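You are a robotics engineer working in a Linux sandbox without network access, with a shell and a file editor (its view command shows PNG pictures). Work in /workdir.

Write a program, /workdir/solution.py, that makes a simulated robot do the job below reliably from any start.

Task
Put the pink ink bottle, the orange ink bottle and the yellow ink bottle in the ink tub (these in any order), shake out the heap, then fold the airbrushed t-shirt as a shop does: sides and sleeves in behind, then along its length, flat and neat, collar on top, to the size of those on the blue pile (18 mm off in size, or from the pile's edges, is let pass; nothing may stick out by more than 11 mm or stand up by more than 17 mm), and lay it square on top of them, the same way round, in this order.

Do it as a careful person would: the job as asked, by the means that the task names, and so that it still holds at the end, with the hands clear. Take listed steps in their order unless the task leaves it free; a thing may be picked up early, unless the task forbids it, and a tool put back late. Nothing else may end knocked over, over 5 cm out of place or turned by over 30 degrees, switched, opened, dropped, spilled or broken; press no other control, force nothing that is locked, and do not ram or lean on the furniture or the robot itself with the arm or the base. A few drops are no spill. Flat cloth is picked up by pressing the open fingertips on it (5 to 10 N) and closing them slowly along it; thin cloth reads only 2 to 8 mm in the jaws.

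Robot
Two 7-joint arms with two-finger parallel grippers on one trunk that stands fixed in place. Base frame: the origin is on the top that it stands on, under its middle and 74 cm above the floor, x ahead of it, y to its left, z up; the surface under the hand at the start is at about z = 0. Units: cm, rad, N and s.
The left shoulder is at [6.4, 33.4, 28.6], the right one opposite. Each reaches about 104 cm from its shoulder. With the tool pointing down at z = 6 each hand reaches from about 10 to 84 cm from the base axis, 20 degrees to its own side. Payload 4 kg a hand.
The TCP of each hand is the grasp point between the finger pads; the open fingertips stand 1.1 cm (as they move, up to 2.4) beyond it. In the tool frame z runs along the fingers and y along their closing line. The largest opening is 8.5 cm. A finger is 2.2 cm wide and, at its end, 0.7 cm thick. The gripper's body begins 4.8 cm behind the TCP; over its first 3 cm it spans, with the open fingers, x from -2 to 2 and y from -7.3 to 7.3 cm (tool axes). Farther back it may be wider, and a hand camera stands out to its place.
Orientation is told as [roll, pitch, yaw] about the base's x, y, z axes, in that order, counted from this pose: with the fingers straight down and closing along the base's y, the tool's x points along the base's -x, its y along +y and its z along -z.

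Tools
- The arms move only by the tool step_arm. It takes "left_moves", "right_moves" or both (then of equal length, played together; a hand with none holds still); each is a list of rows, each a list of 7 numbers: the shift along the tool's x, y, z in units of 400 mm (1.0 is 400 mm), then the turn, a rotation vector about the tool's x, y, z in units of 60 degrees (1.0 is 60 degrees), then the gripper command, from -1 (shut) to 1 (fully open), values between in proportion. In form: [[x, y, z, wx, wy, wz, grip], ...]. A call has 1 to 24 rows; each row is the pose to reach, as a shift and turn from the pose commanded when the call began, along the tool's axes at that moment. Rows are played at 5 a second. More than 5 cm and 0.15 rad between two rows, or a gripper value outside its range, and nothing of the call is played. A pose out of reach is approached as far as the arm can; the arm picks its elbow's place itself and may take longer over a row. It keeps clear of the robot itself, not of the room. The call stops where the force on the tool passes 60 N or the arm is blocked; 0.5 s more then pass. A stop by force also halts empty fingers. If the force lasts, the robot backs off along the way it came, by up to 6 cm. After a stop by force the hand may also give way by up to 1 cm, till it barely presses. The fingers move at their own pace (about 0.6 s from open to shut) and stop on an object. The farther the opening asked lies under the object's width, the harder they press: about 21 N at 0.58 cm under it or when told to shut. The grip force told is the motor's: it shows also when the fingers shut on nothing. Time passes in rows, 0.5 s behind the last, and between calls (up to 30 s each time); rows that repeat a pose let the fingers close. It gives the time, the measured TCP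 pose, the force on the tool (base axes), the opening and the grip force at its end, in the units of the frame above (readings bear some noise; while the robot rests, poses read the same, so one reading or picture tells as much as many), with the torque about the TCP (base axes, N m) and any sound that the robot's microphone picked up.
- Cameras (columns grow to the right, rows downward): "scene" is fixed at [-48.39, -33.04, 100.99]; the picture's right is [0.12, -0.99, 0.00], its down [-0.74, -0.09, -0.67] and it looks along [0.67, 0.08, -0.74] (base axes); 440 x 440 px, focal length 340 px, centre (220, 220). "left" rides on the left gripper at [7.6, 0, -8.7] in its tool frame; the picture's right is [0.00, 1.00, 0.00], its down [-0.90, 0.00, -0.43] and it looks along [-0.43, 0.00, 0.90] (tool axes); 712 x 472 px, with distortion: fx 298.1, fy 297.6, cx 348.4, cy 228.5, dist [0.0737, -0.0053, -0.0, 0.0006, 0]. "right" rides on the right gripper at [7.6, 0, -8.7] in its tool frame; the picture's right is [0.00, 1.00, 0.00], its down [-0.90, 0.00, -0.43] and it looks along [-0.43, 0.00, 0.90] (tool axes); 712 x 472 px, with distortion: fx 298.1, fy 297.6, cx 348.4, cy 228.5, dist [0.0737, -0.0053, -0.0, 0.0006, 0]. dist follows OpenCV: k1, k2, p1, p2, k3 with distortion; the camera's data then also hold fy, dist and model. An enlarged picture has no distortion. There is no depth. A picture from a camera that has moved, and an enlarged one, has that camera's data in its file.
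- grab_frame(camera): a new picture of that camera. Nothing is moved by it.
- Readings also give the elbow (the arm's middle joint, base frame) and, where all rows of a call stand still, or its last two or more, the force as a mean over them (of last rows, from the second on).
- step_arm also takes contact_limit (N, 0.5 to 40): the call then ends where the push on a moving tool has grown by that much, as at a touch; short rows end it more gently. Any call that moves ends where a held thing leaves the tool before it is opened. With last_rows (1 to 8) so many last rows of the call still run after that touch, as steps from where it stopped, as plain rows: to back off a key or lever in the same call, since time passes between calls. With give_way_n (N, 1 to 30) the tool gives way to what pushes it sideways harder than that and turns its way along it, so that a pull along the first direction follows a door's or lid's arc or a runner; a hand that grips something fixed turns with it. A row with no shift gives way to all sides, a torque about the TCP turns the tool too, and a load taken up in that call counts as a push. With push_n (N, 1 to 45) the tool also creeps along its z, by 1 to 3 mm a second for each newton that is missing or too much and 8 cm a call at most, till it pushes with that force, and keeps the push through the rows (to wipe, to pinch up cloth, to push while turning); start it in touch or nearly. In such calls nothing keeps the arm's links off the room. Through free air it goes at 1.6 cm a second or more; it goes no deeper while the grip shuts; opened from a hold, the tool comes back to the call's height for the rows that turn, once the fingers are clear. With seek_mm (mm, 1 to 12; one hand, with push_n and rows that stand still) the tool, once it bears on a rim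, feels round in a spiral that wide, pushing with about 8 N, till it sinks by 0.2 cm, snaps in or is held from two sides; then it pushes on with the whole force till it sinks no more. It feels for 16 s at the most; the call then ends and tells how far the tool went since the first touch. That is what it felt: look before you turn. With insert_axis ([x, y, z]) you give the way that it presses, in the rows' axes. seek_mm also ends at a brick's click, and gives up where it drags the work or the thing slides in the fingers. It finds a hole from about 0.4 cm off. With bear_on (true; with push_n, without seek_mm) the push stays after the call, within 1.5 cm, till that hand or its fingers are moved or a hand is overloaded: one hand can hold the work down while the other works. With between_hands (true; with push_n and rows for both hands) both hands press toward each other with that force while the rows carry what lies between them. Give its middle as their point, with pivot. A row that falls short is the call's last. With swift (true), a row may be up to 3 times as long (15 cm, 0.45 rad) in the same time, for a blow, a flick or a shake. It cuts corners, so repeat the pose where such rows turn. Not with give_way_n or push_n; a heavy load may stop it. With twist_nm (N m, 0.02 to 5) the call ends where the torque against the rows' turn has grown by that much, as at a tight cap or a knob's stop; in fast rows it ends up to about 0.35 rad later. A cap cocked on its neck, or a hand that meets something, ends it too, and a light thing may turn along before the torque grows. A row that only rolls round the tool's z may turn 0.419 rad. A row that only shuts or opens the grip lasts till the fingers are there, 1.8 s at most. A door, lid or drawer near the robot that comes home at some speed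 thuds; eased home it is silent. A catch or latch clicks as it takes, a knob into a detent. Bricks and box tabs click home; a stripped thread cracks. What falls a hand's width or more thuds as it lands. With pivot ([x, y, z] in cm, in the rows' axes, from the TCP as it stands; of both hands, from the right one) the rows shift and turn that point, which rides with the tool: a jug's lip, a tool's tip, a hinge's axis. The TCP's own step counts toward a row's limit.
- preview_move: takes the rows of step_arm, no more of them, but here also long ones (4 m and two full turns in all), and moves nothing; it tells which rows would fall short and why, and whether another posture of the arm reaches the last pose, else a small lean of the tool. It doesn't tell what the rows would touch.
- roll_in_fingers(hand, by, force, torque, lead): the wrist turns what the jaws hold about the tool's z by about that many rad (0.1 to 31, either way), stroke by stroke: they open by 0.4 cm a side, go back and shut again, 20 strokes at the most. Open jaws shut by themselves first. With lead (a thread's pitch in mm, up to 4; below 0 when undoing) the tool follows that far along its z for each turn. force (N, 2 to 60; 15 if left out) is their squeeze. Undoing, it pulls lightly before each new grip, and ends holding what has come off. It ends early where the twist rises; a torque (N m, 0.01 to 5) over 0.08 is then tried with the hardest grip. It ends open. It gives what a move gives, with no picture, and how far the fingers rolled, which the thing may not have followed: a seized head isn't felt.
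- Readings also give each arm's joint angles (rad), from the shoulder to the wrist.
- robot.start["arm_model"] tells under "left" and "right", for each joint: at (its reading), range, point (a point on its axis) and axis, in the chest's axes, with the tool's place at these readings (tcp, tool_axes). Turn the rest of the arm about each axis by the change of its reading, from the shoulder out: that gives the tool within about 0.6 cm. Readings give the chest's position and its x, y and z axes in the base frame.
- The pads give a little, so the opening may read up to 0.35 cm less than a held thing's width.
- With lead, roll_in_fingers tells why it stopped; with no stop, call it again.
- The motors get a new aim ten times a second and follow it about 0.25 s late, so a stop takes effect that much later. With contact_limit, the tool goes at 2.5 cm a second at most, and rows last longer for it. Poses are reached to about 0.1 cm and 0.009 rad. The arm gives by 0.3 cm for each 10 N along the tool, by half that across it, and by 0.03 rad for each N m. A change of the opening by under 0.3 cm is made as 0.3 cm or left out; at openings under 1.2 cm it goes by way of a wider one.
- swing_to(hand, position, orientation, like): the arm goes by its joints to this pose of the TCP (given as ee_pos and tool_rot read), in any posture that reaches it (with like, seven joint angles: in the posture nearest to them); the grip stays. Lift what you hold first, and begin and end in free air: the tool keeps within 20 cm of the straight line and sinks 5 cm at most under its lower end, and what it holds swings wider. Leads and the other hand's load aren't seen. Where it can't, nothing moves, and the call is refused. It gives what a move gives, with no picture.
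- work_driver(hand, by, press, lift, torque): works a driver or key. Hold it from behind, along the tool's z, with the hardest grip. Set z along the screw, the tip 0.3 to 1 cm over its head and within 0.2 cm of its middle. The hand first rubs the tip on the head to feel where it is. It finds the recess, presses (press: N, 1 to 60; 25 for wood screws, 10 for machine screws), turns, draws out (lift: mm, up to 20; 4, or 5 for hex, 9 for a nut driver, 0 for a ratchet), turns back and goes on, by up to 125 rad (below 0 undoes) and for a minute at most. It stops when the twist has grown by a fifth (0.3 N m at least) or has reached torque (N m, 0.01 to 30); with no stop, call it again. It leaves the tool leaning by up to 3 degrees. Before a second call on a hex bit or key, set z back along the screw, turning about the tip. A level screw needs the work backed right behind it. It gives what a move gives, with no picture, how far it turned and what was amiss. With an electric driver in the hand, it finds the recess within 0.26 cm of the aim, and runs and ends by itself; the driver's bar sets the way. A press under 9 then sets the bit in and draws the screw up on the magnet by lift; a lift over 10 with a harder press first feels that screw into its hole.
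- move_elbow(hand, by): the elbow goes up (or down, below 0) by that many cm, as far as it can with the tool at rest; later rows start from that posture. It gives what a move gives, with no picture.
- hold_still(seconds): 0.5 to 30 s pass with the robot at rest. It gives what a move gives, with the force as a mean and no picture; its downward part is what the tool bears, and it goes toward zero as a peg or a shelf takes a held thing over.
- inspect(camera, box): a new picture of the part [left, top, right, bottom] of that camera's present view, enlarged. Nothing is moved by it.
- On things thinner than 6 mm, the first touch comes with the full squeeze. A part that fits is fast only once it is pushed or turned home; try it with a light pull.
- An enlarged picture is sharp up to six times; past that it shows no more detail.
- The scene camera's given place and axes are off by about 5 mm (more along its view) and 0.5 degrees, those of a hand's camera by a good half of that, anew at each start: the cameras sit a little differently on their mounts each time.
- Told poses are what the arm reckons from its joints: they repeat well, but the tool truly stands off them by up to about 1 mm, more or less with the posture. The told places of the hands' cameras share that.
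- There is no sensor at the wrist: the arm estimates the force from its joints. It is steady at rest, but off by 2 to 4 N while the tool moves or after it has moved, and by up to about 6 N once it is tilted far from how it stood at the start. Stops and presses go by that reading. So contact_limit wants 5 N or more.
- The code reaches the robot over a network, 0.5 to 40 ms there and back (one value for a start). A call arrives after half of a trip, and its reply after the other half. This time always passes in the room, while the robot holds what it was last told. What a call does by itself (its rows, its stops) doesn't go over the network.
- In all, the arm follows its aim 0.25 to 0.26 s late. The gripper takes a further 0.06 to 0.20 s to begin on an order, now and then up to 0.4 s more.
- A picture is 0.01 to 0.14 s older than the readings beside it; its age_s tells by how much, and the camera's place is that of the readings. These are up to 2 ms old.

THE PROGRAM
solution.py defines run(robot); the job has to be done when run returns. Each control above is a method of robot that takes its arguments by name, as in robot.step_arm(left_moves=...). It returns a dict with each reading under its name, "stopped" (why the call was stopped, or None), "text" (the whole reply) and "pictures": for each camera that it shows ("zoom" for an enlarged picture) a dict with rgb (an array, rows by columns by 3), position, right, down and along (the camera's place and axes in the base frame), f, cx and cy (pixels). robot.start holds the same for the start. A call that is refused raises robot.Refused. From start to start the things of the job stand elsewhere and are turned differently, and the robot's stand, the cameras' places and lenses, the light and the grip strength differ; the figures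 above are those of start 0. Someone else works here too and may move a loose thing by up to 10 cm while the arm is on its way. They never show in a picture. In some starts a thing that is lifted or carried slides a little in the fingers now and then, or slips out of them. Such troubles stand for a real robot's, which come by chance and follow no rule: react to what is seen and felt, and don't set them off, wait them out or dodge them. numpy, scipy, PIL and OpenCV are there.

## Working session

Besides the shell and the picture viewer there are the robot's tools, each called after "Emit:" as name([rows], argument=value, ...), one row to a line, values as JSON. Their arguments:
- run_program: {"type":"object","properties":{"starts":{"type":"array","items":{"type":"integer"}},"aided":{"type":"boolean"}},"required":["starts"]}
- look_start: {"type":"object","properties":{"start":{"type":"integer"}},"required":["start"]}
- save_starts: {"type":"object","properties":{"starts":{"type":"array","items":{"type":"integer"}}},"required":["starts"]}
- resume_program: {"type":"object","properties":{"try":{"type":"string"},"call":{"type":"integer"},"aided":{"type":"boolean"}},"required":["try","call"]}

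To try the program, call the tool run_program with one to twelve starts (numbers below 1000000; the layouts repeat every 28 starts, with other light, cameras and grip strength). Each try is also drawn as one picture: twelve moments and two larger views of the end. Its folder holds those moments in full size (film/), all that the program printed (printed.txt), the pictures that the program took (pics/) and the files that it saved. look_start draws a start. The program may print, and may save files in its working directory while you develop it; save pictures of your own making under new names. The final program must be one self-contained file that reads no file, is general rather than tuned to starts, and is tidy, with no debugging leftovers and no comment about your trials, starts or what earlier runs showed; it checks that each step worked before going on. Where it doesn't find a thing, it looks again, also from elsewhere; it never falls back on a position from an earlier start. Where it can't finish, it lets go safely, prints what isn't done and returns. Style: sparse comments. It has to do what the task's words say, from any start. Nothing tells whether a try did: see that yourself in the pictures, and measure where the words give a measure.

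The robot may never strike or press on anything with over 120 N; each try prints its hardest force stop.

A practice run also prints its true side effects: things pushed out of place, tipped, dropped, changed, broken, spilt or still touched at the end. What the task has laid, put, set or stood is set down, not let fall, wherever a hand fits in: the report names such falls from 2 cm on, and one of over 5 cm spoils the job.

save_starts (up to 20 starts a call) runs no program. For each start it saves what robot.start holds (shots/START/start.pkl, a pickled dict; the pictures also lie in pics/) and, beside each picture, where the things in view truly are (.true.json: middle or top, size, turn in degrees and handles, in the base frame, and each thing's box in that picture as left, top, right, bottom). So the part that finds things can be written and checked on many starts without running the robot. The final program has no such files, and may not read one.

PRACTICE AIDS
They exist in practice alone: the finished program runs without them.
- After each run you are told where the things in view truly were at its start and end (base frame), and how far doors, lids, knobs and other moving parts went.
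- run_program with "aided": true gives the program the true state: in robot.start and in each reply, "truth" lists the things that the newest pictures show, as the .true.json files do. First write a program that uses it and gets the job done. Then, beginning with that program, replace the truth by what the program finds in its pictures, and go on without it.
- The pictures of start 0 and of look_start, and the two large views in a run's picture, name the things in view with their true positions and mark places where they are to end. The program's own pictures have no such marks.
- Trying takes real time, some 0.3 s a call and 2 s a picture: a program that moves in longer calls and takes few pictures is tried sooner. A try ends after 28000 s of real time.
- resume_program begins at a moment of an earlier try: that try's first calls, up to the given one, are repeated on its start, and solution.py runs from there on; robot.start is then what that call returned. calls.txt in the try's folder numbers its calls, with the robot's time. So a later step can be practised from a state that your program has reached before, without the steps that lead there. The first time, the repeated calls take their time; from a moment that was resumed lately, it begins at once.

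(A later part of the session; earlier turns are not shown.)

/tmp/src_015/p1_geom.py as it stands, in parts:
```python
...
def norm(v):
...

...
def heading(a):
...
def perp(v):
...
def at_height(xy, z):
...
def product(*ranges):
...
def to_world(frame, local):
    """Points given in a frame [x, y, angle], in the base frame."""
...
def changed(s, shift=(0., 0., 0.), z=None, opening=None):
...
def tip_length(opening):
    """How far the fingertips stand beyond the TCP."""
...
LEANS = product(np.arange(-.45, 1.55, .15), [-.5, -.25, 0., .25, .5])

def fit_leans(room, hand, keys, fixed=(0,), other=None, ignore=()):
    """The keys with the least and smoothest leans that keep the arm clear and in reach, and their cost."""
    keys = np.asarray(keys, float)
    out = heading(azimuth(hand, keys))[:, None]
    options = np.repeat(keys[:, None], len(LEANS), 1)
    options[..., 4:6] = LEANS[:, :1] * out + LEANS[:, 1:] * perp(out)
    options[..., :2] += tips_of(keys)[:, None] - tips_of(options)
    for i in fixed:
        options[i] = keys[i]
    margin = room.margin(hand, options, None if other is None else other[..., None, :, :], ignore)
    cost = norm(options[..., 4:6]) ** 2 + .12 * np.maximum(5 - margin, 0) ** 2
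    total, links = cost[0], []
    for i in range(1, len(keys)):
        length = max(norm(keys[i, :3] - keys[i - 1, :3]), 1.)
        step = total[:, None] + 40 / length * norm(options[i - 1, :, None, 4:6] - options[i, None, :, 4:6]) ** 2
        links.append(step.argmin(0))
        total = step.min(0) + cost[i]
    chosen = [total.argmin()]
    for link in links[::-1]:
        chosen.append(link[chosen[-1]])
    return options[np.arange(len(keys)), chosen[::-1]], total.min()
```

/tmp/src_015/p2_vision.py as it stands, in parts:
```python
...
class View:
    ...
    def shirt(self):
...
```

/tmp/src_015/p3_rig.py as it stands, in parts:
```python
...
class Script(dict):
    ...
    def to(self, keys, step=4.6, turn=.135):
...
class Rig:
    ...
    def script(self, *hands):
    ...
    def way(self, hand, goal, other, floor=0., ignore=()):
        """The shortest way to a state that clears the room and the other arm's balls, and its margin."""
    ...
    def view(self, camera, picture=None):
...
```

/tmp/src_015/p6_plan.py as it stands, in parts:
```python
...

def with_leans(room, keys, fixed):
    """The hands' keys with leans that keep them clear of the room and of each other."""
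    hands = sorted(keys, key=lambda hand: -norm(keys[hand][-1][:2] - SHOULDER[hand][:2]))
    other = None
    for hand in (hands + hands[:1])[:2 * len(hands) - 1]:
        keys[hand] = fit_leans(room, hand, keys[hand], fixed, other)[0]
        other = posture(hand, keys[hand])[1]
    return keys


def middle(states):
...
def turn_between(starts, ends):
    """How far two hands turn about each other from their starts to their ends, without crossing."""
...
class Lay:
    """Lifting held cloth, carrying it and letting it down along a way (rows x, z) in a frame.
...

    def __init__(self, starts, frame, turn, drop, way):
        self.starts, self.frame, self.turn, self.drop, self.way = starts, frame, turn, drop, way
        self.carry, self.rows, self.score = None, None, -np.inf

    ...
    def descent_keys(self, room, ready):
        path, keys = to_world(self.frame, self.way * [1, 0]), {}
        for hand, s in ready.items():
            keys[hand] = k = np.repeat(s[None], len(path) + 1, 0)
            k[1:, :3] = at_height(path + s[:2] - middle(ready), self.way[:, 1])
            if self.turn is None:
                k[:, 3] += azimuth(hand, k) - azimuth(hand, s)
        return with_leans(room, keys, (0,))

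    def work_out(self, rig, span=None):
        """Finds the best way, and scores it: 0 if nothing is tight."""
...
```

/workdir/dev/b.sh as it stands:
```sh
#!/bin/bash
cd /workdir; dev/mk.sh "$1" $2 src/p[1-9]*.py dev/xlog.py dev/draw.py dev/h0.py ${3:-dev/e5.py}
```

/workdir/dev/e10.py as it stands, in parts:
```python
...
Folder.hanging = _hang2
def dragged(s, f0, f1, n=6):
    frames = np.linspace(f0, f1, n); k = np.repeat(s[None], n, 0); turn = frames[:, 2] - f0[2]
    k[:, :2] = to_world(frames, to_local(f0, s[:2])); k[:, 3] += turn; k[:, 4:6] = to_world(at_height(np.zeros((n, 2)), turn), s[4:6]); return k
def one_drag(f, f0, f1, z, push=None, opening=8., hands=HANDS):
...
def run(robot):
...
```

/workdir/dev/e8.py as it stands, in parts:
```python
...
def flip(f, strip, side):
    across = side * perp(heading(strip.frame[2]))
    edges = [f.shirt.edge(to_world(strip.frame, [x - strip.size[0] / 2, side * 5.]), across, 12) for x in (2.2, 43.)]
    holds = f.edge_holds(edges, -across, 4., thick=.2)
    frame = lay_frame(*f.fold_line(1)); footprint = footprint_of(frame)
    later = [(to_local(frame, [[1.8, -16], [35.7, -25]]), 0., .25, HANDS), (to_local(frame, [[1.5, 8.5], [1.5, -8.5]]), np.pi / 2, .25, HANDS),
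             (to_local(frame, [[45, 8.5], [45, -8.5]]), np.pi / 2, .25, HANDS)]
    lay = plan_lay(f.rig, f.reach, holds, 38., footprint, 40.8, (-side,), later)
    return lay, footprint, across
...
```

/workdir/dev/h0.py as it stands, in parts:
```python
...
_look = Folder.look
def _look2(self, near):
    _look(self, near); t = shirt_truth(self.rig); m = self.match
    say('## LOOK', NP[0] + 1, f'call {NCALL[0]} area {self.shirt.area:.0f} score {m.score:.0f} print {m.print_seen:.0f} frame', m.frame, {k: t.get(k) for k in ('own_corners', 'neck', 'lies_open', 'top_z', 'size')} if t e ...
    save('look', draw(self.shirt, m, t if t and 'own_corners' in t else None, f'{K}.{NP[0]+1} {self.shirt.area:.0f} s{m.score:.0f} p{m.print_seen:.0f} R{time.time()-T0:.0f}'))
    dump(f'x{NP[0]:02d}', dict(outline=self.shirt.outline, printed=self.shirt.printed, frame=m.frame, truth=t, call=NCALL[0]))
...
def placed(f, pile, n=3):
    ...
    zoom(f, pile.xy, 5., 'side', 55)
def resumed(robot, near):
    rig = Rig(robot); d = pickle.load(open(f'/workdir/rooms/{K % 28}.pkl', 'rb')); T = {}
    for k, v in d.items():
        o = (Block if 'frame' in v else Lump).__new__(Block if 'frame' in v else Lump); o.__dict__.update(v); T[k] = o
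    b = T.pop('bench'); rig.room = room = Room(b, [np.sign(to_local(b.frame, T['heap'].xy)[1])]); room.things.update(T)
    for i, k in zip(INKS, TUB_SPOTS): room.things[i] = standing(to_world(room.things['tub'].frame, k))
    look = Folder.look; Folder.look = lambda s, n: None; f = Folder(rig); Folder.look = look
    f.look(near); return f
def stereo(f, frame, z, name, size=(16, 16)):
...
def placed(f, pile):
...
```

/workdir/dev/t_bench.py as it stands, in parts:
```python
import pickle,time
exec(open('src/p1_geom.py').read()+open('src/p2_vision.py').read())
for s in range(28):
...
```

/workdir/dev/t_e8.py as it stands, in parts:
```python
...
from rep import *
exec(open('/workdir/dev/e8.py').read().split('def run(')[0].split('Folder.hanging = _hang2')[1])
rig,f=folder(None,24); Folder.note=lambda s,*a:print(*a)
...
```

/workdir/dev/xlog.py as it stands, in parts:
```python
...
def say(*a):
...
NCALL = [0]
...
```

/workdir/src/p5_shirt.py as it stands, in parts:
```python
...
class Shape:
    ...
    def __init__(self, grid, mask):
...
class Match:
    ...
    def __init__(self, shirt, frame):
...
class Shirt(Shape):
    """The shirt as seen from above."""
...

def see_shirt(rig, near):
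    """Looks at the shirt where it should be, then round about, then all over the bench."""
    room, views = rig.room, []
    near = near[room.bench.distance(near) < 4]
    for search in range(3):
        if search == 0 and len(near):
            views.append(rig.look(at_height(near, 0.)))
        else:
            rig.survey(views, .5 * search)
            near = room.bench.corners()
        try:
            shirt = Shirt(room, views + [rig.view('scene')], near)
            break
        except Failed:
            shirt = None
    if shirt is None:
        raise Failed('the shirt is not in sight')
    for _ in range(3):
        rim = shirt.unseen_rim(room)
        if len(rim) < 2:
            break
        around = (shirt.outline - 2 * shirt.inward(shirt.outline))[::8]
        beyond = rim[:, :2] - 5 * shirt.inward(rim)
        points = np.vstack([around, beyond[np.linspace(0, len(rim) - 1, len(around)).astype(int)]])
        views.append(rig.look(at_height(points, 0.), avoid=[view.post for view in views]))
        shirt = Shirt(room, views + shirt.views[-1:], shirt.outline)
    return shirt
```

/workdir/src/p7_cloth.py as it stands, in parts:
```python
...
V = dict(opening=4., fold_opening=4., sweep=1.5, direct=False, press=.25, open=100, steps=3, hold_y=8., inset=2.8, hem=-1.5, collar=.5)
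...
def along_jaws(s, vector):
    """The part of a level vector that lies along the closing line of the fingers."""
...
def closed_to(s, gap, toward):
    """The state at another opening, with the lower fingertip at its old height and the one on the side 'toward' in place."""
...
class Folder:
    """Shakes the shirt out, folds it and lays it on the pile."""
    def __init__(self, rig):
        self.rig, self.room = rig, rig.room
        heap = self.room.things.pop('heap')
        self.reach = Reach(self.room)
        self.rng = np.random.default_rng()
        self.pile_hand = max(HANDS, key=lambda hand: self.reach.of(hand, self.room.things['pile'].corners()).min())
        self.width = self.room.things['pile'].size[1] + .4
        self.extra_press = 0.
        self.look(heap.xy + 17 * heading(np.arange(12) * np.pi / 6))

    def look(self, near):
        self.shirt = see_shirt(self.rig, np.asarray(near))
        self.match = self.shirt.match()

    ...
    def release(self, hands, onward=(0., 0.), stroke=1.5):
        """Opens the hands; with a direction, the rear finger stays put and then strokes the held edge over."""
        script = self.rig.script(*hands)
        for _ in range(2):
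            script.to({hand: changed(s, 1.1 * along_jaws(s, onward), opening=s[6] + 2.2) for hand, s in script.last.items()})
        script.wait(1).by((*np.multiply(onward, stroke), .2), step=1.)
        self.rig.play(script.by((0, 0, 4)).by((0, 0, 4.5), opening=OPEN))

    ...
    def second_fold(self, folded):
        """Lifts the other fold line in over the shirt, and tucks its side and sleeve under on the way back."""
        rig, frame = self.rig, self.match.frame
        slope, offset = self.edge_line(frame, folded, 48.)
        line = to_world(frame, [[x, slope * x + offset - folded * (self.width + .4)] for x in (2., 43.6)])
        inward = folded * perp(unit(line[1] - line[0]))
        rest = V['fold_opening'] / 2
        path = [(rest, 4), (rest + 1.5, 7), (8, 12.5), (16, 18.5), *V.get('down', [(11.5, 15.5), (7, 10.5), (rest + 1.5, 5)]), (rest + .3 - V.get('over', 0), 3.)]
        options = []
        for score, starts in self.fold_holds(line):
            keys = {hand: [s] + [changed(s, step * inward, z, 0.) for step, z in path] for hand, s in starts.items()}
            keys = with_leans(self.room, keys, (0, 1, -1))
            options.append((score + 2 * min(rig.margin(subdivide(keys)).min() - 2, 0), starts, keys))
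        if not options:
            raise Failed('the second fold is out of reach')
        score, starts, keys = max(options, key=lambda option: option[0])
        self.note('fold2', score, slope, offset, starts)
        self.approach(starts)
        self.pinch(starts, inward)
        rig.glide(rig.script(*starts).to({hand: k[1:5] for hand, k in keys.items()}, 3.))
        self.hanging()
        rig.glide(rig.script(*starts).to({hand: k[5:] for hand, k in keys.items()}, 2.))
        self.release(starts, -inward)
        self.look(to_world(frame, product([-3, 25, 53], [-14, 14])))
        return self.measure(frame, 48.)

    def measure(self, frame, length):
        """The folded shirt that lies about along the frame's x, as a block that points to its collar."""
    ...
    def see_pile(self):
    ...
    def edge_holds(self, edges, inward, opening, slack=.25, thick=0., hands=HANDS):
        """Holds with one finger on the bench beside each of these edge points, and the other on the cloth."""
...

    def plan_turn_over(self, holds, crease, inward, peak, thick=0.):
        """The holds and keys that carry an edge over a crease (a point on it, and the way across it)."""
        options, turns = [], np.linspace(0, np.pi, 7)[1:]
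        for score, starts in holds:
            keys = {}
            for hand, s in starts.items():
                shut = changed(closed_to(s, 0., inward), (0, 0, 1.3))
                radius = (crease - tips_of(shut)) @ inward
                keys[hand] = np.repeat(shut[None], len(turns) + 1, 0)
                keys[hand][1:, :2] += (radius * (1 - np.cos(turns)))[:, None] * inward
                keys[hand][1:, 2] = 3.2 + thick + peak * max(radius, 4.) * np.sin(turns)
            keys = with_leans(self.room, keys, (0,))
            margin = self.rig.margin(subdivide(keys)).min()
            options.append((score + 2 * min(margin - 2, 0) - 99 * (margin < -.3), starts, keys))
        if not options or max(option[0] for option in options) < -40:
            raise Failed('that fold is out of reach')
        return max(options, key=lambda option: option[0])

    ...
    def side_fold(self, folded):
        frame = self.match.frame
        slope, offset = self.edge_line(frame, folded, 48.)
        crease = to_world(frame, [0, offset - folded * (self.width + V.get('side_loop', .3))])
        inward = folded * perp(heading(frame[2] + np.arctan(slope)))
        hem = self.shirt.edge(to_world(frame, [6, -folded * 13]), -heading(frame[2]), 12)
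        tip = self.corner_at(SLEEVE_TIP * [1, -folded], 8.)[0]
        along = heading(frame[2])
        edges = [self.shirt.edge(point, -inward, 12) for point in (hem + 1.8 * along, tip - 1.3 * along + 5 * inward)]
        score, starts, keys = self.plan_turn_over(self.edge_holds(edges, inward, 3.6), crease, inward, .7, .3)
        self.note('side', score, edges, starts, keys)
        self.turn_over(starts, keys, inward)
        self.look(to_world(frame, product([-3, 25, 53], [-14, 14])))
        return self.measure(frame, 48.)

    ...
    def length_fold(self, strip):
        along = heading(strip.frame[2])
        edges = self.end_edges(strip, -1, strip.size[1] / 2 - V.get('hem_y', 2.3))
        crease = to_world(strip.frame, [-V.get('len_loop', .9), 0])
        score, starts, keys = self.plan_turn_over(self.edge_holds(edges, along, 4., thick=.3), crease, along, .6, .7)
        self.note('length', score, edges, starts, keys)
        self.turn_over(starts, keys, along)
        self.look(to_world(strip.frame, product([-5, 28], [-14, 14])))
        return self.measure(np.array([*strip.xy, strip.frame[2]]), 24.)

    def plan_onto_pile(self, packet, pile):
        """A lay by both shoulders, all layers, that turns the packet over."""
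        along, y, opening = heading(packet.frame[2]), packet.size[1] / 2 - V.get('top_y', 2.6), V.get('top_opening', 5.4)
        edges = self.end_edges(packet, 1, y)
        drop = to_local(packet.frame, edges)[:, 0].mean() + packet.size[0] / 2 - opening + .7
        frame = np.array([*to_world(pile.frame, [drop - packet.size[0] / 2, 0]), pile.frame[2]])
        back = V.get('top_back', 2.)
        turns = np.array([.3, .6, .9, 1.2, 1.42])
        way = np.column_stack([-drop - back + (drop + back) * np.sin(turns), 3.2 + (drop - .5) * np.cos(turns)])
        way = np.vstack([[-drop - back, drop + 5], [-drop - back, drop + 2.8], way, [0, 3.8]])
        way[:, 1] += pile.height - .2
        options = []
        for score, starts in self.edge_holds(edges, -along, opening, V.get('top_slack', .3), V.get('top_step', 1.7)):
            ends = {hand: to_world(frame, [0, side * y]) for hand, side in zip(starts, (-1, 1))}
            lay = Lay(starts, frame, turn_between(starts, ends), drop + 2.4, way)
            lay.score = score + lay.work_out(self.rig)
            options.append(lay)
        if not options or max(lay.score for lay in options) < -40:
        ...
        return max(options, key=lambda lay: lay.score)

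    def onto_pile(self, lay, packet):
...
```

View /tmp/a.png

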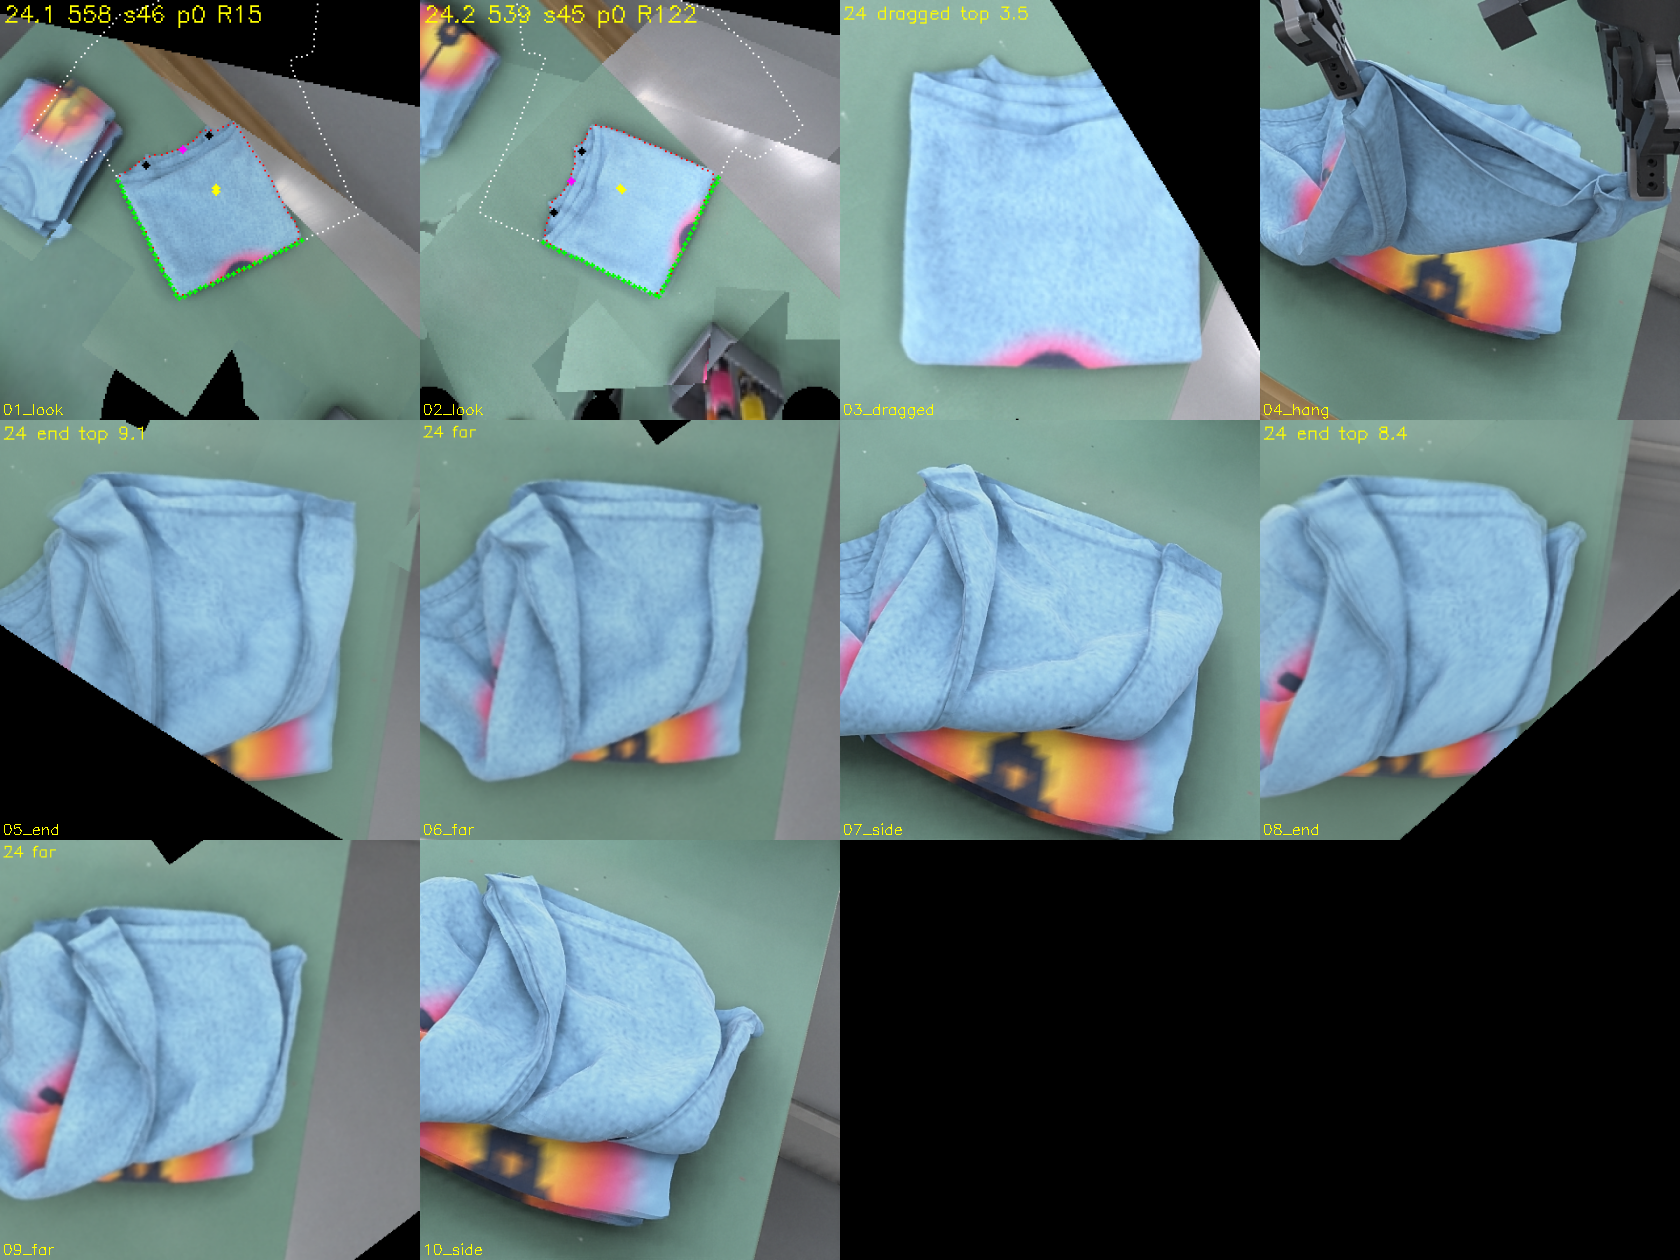

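```bash
cd /workdir; python dev/show.py 012_start24 400; cp /tmp/a.png /tmp/b.png; python dev/show.py 013_start24 400; cat dev/e7.py | tail -30; grep -v grab runs/012_start24/log.txt | cut -c1-200 | tail -30
```

```text
def _hang2(self):
    a = self.rig.aim; zoom(self, middle(a), a['left'][2] - 22, 'hang', 95)
Folder.hanging = _hang2
def run(robot):
    try:
        frame = np.array([42.22, 17.53, -3.55]); f = resumed(robot, to_world(frame, product([-27, 0, 27], [-14, 14])))
        strip = f.measure(np.array([*to_world(frame, [-24, 0]), frame[2]]), 48.); close_up(f, strip.frame, 'f2')
        pile = f.see_pile(); flat([f.rig.view(f.pile_hand)], pile.frame, 'pile', '', 3.8, (18, 18))
        f.last_fold(f.plan_last_fold(strip, pile)); placed(f, pile)
    except Exception as e:
        say(traceback.format_exc()); print('error', repr(e)[:150])
[1 t=495.1 R=1946] step 1  |l [37.32, 19.66, 49.96] F[-0.1, 2.2, 0.2] w8.5 
## LOOK 1 call 3 area 1117 score 59 print 111 frame [67.   12.8   2.72] {'own_corners': [[60.7, -0.3, 0.2], [64.8, 14.5, 0.8], [27.6, 20.6, 0.1], [30.9, 21.4, 1.6]], 'neck': [20.4, 26.1, 0.2], 'lies_o
## R=1949 measured [42.24 17.46 -3.55] [48.47 23.4 ] taper 0.46784240150093725 out 0.5784876092980262
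[4 t=499.4 R=1954] step 8  |l [56.95, 43.14, 37.92] F[1.4, 1.9, 1.1] w8.5 
## R=1959 last 1.3062671764347562 [66.38 34.86  2.51] -0.19845249032447443 44.82067579492618 {'right': array([20.03, 18.34,  2.39,  1.01, -0.  , -0.  ,  4.  ]), 'left': array([27.08, 33.59,  2.56,  1.
[7 t=504.9 R=1966] step 13  |r [20.09, 18.27, 11.18] F[0.6, -1.8, 0.9] w4.0 
[8 t=508.1 R=1970] step 13  |l [36.43, 36.61, 19.89] F[1.8, 3.3, 1.2] w5.4 
[9 t=510.7 R=1973] swin  {'hand': 'left'} |l [36.48, 36.67, 19.87] F[-0.1, 1.5, 2.3] w5.4 
[10 t=512.6 R=1975] step 6  |l [27.02, 33.55, 11.6] F[0.5, 1.5, 1.8] w4.0 
[12 t=513.8 R=1980] step 3  |l [27.01, 33.63, 3.14] F[1.4, 2.2, 2.9] w4.0 |r [19.97, 18.29, 2.92] F[0.8, -2.9, 0.5] w4.03 
[13 t=517.7 R=2013] step 8  |l [27.23, 33.59, 2.92] F[3.0, 1.3, 14.7] w0.65 |r [20.18, 18.48, 2.82] F[2.5, -1.0, 8.4] w0.36 
[14 t=518.5 R=2021] step 1  |l [27.08, 33.61, 4.02] F[0.1, 1.8, 1.0] w0.58 |r [20.0, 18.34, 3.79] F[1.2, 0.7, -0.4] w0.32 
[15 t=520.4 R=2037] step 6  |l [27.76, 33.87, 30.88] F[1.2, 2.1, 0.8] w0.58 |r [20.76, 18.59, 30.87] F[1.0, -1.7, -0.2] w0.32 
[16 t=521.6 R=2044] step 3  |l [29.9, 34.73, 44.21] F[0.5, 1.8, 0.4] w0.5 |r [22.72, 19.59, 44.28] F[0.6, -1.8, -0.2] w0.32 
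[17 t=522.8 R=2056] swin  {'hand': 'left'} |l [29.89, 34.75, 44.25] F[1.4, 2.0, -0.5] w0.5 
[18 t=526.2 R=2103] step 10  |l [62.18, 48.2, 52.98] F[0.0, -1.3, 0.1] w0.5 |r [52.36, 34.62, 52.96] F[1.6, -3.5, 0.9] w0.32 
[20 t=526.2 R=2106] insp  {'camera': 'scene', 'box': [262, 150, 439, 340]} 
[21 t=531.5 R=2169] step 19  |l [64.45, 46.53, 8.38] F[-0.7, 0.0, 3.0] w0.5 |r [54.4, 33.16, 8.18] F[2.1, -3.7, 2.1] w0.29 
[22 t=534.0 R=2184] step 7  |l [61.48, 48.73, 17.15] F[-0.8, 0.7, 0.5] w8.53 |r [51.45, 35.33, 17.04] F[0.8, -2.3, 0.2] w8.53 
[23 t=536.5 R=2187] step 5  |r [38.91, 18.17, 25.94] F[1.9, -3.5, 1.1] w8.53 
[24 t=538.6 R=2189] step 7  |l [58.05, 32.9, 38.13] F[-0.8, 0.8, -0.4] w8.53 
## PLACED 25 top 9.5 corners [ -7.81  14.55  -9.46 -14.03  11.72 -10.81   8.67   9.63] own [  7.98   8.38   6.17 -13.38  -1.75  -3.56  -6.56  13.36   8.23  -0.11] [4.3, 1.2, 5.7, 0.8, 6.4] 4.8 [([66.2
[26 t=542.4 R=2194] step 11  |l [65.82, 20.99, 50.09] F[-0.6, 0.2, -0.1] w8.53 
[28 t=545.0 R=2199] step 9  |l [48.17, 41.68, 50.09] F[-0.6, 1.1, -2.3] w8.53 
[31 t=545.0 R=2203] insp  {'camera': 'scene', 'box': [275, 289, 385, 399]} 
```

View /tmp/b.png

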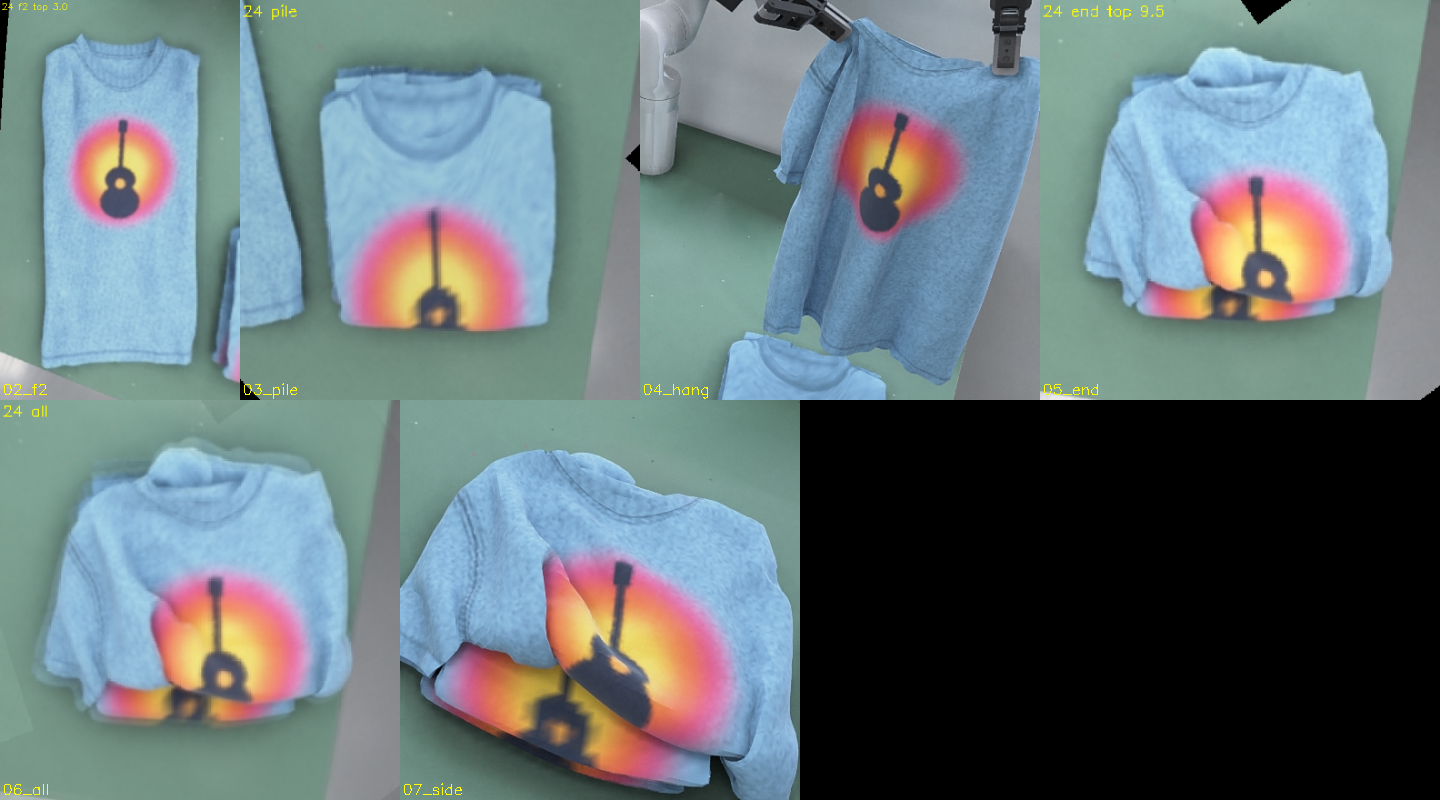

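View /tmp/a.png

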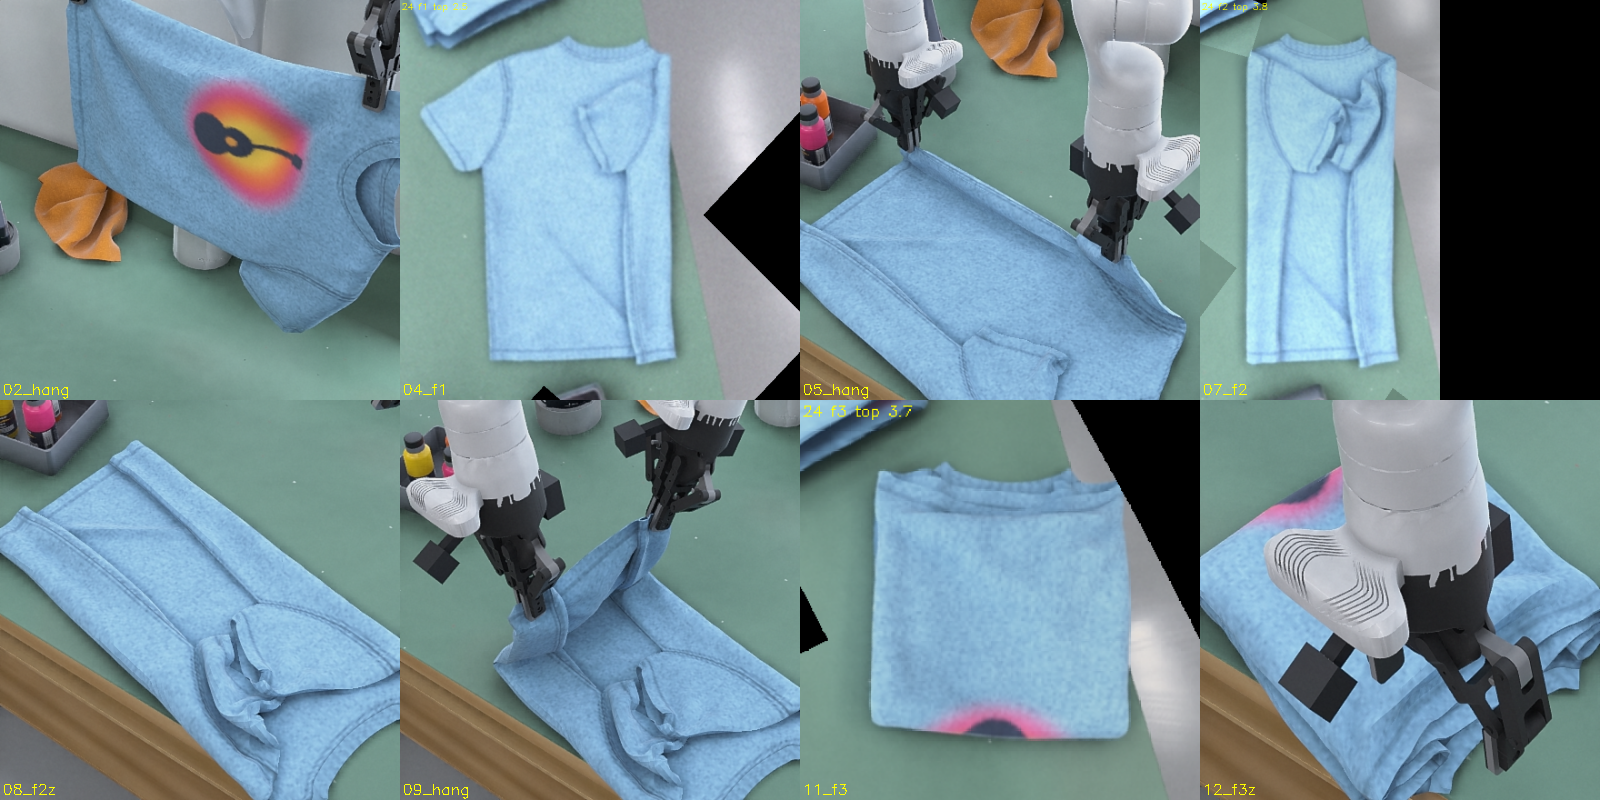

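```bash
cd /workdir
python - <<'E'
p='src/p1_geom.py'; s=open(p).read()
s=s.replace("def fit_leans(room, hand, keys, fixed=(0,), other=None, ignore=()):\n    \"\"\"The keys with the least and smoothest leans that keep the arm clear and in reach, and their cost.\"\"\"",
"def fit_leans(room, hand, keys, fixed=(0,), other=None, ignore=(), wish=0.):\n    \"\"\"The keys with smooth leans, as near the wished ones as keeps the arm clear and in reach, and their cost.\"\"\"")
s=s.replace("    options[..., 4:6] = LEANS[:, :1] * out + LEANS[:, 1:] * perp(out)\n","    wish = np.broadcast_to(wish, (len(keys), 2))[:, None]\n    options[..., 4:6] = wish + LEANS[:, :1] * out + LEANS[:, 1:] * perp(out)\n")
s=s.replace("cost = norm(options[..., 4:6]) ** 2 + .12","cost = norm(options[..., 4:6] - wish) ** 2 + .12")
open(p,'w').write(s)
p='src/p6_plan.py'; s=open(p).read()
s=s.replace("def with_leans(room, keys, fixed):","def with_leans(room, keys, fixed, wish=0.):").replace("fit_leans(room, hand, keys[hand], fixed, other)[0]","fit_leans(room, hand, keys[hand], fixed, other, wish=wish)[0]")
s=s.replace("def __init__(self, starts, frame, turn, drop, way):\n        self.starts, self.frame, self.turn, self.drop, self.way = starts, frame, turn, drop, way","def __init__(self, starts, frame, turn, drop, way, tilt=0.):\n        self.starts, self.frame, self.turn, self.drop, self.way, self.tilt = starts, frame, turn, drop, way, tilt")
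s=s.replace("""        return with_leans(room, keys, (0,))

    def work_out""","""        wish = -self.tilt * np.linspace(0, 1, len(path) + 1)[:, None] * heading(self.frame[2])
        return with_leans(room, keys, (0,), wish)

    def work_out""")
s=s.replace("k[1:, :3] = at_height(path + s[:2] - middle(ready), self.way[:, 1])","k[1:, :3] = at_height(path + s[:2] - middle(ready), self.way[:, 1])")
open(p,'w').write(s)
p='src/p5_shirt.py'; s=open(p).read()
s=s.replace("def see_shirt(rig, near):","def see_shirt(rig, near, z):").replace("views.append(rig.look(at_height(near, 0.)))","views.append(rig.look(at_height(near, z)))")
s=s.replace("Shirt(room, views + [rig.view('scene')], near)","Shirt(room, views + [rig.view('scene')], near, z)").replace("shirt.views[-1:], shirt.outline)","shirt.views[-1:], shirt.outline, z)")
open(p,'w').write(s)
p='src/p7_cloth.py'; s=open(p).read()
s=s.replace("""    def look(self, near):
        self.shirt = see_shirt(self.rig, np.asarray(near))""","""    def look(self, near, z=.5):
        self.shirt = see_shirt(self.rig, np.asarray(near), z)""")
s=s.replace("self.width = self.room.things['pile'].size[1] + .4","self.width = self.room.things['pile'].size[1] + V.get('width', -.4)")
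s=s.replace("def plan_turn_over(self, holds, crease, inward, peak, thick=0.):","def plan_turn_over(self, holds, crease, inward, peak, rests):")
s=s.replace("""            for hand, s in starts.items():
                shut = changed(closed_to""","""            for (hand, s), rest in zip(starts.items(), rests):
                shut = changed(closed_to""")
s=s.replace("keys[hand][1:, 2] = 3.2 + thick + peak * max(radius, 4.) * np.sin(turns)","keys[hand][1:, 2] = tip_length(0.) + rest + peak * max(radius, 4.) * np.sin(turns)")
s=s.replace("crease, inward, .7, .3)","crease, inward, .7, (1.1, V.get('sleeve_z', 2.3)))").replace("crease, along, .6, .7)","crease, along, .6, (1.6, 1.6))")
s=s.replace("""        self.look(to_world(frame, product([-3, 25, 53], [-14, 14])))
        return self.measure(frame, 48.)

    def end_edges""","""        self.look(to_world(frame, product([-3, 25, 53], [-14, 14])), .8)
        return self.measure(frame, 48.)

    def end_edges""")
s=s.replace("self.look(to_world(strip.frame, product([-5, 28], [-14, 14])))","self.look(to_world(strip.frame, product([-5, 28], [-14, 14])), 1.5)")
s=s.replace("V.get('len_loop', .9)","V.get('len_loop', 1.6)")
s=s.replace("lay = Lay(starts, frame, turn_between(starts, ends), drop + 2.4, way)","lay = Lay(starts, frame, turn_between(starts, ends), drop + 2.4, way, V.get('tilt', 0.))")
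s=s.replace("""            script.to({hand: changed(s, 1.1 * along_jaws(s, onward), opening=s[6] + 2.2) for hand, s in script.last.items()})""",
"""            script.to({hand: closed_to(s, s[6] + V.get('open_by', 2.2), -np.asarray(onward)) for hand, s in script.last.items()})""")
open(p,'w').write(s)
p='dev/h0.py'; s=open(p).read()
s=s.replace("def _look2(self, near):\n    _look(self, near);","def _look2(self, near, z=.5):\n    _look(self, near, z);").replace("Folder.look = lambda s, n: None; f = Folder(rig); Folder.look = look\n    f.look(near)","Folder.look = lambda s, n: None; f = Folder(rig); Folder.look = look\n    f.look(near, z)").replace("def resumed(robot, near):","def resumed(robot, near, z=.5):")
e=open('dev/e10.py').read(); s+=e[e.index('def dragged'):e.index('def run(')]
open(p,'w').write(s)
e=open('dev/e8.py').read()
e=e.replace("""        pile = f.see_pile()
        f.onto_pile(f.plan_onto_pile(packet, pile), packet); placed(f, pile, 2)""","""        pile = f.see_pile(); goal = np.array([44., -2., .6]); say('packet', packet.frame)
        one_drag(f, packet.frame, goal, 1., 8); frame = np.array([*to_world(goal, [-12, 0]), goal[2]])
        f.look(to_world(frame, product([-5, 28], [-14, 14])), 1.5); packet = f.measure(frame, 24.); stereo(f, packet.frame, 2., 'dragged'); say('## CP4', NCALL[0], packet.frame)
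        V.update(top_opening=5.2, top_y=2.4, top_step=1.8, top_press=.3, top_stroke=4., tilt=.45, open_by=1.1)
        f.onto_pile(f.plan_onto_pile(packet, pile), packet); placed(f, pile)""")
e=e.replace("for x in (2.2, 43.)]\n    holds = f.edge_holds(edges, -across, 4., thick=.2)","for x in (2.2, 43.)]\n    holds = f.edge_holds(edges, -across, 4., thick=.2)")
open('dev/e8.py','w').write(e)
E
dev/b.sh 24 9999 dev/e8.py
```

```text
2208 solution.py
```

Emit:
resume_program(try="008_start24", call=201, aided=true)

```text
start 24: the program ran to its end; ended at 680 s after 105 calls; force stops 0; side effects: none; picture: runs/018_start24/film.png
truly, at the start (base frame, cm): pink ink bottle middle [28.6, -13.3, 5.0], turned 35.0 degrees; ink tub inside top [13.2, -17.6, 0.4], turned 52.0 degrees; orange ink bottle middle [25.0, -8.2, 5.0], turned 24.0 degrees; yellow ink bottle middle [16.5, -1.3, 5.0], turned 59.0 degrees; airbrushed t-shirt middle [42.4, 62.4, 3.2], its own corners (two of the hem, then the upper outer ends) [[43.8, 68.4, 0.2], [41.0, 61.3, 0.1], [32.4, 57.2, 0.8], [35.9, 66.1, 1.3]], the middle of its top edge [31.6, 56.9, 0.4], 19% lying open; folded t-shirt middle [66.2, 34.1, 3.1], turned 56.0 degrees; folded t-shirt middle [64.5, 34.0, 1.0], turned 54.0 degrees
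truly, at the end (base frame, cm): pink ink bottle middle [17.4, -16.5, 5.4], turned 23.0 degrees; ink tub inside top [13.2, -17.6, 0.4], turned 52.0 degrees; orange ink bottle middle [11.6, -16.0, 5.4], turned 50.0 degrees; yellow ink bottle middle [13.3, -21.6, 5.4], turned 96.0 degrees; airbrushed t-shirt middle [65.0, 34.5, 5.5], its own corners (two of the hem, then the upper outer ends) [[51.1, 37.5, 4.5], [60.6, 45.4, 5.1], [62.8, 33.7, 4.7], [64.6, 36.3, 5.2]], the middle of its top edge [56.1, 40.1, 5.2], 27% lying open; folded t-shirt middle [66.2, 34.1, 3.1], turned 56.0 degrees; folded t-shirt middle [64.5, 34.0, 1.0], turned 54.0 degrees; ink tub middle [13.2, -17.6, 2.3], turned 52.0 degrees
```

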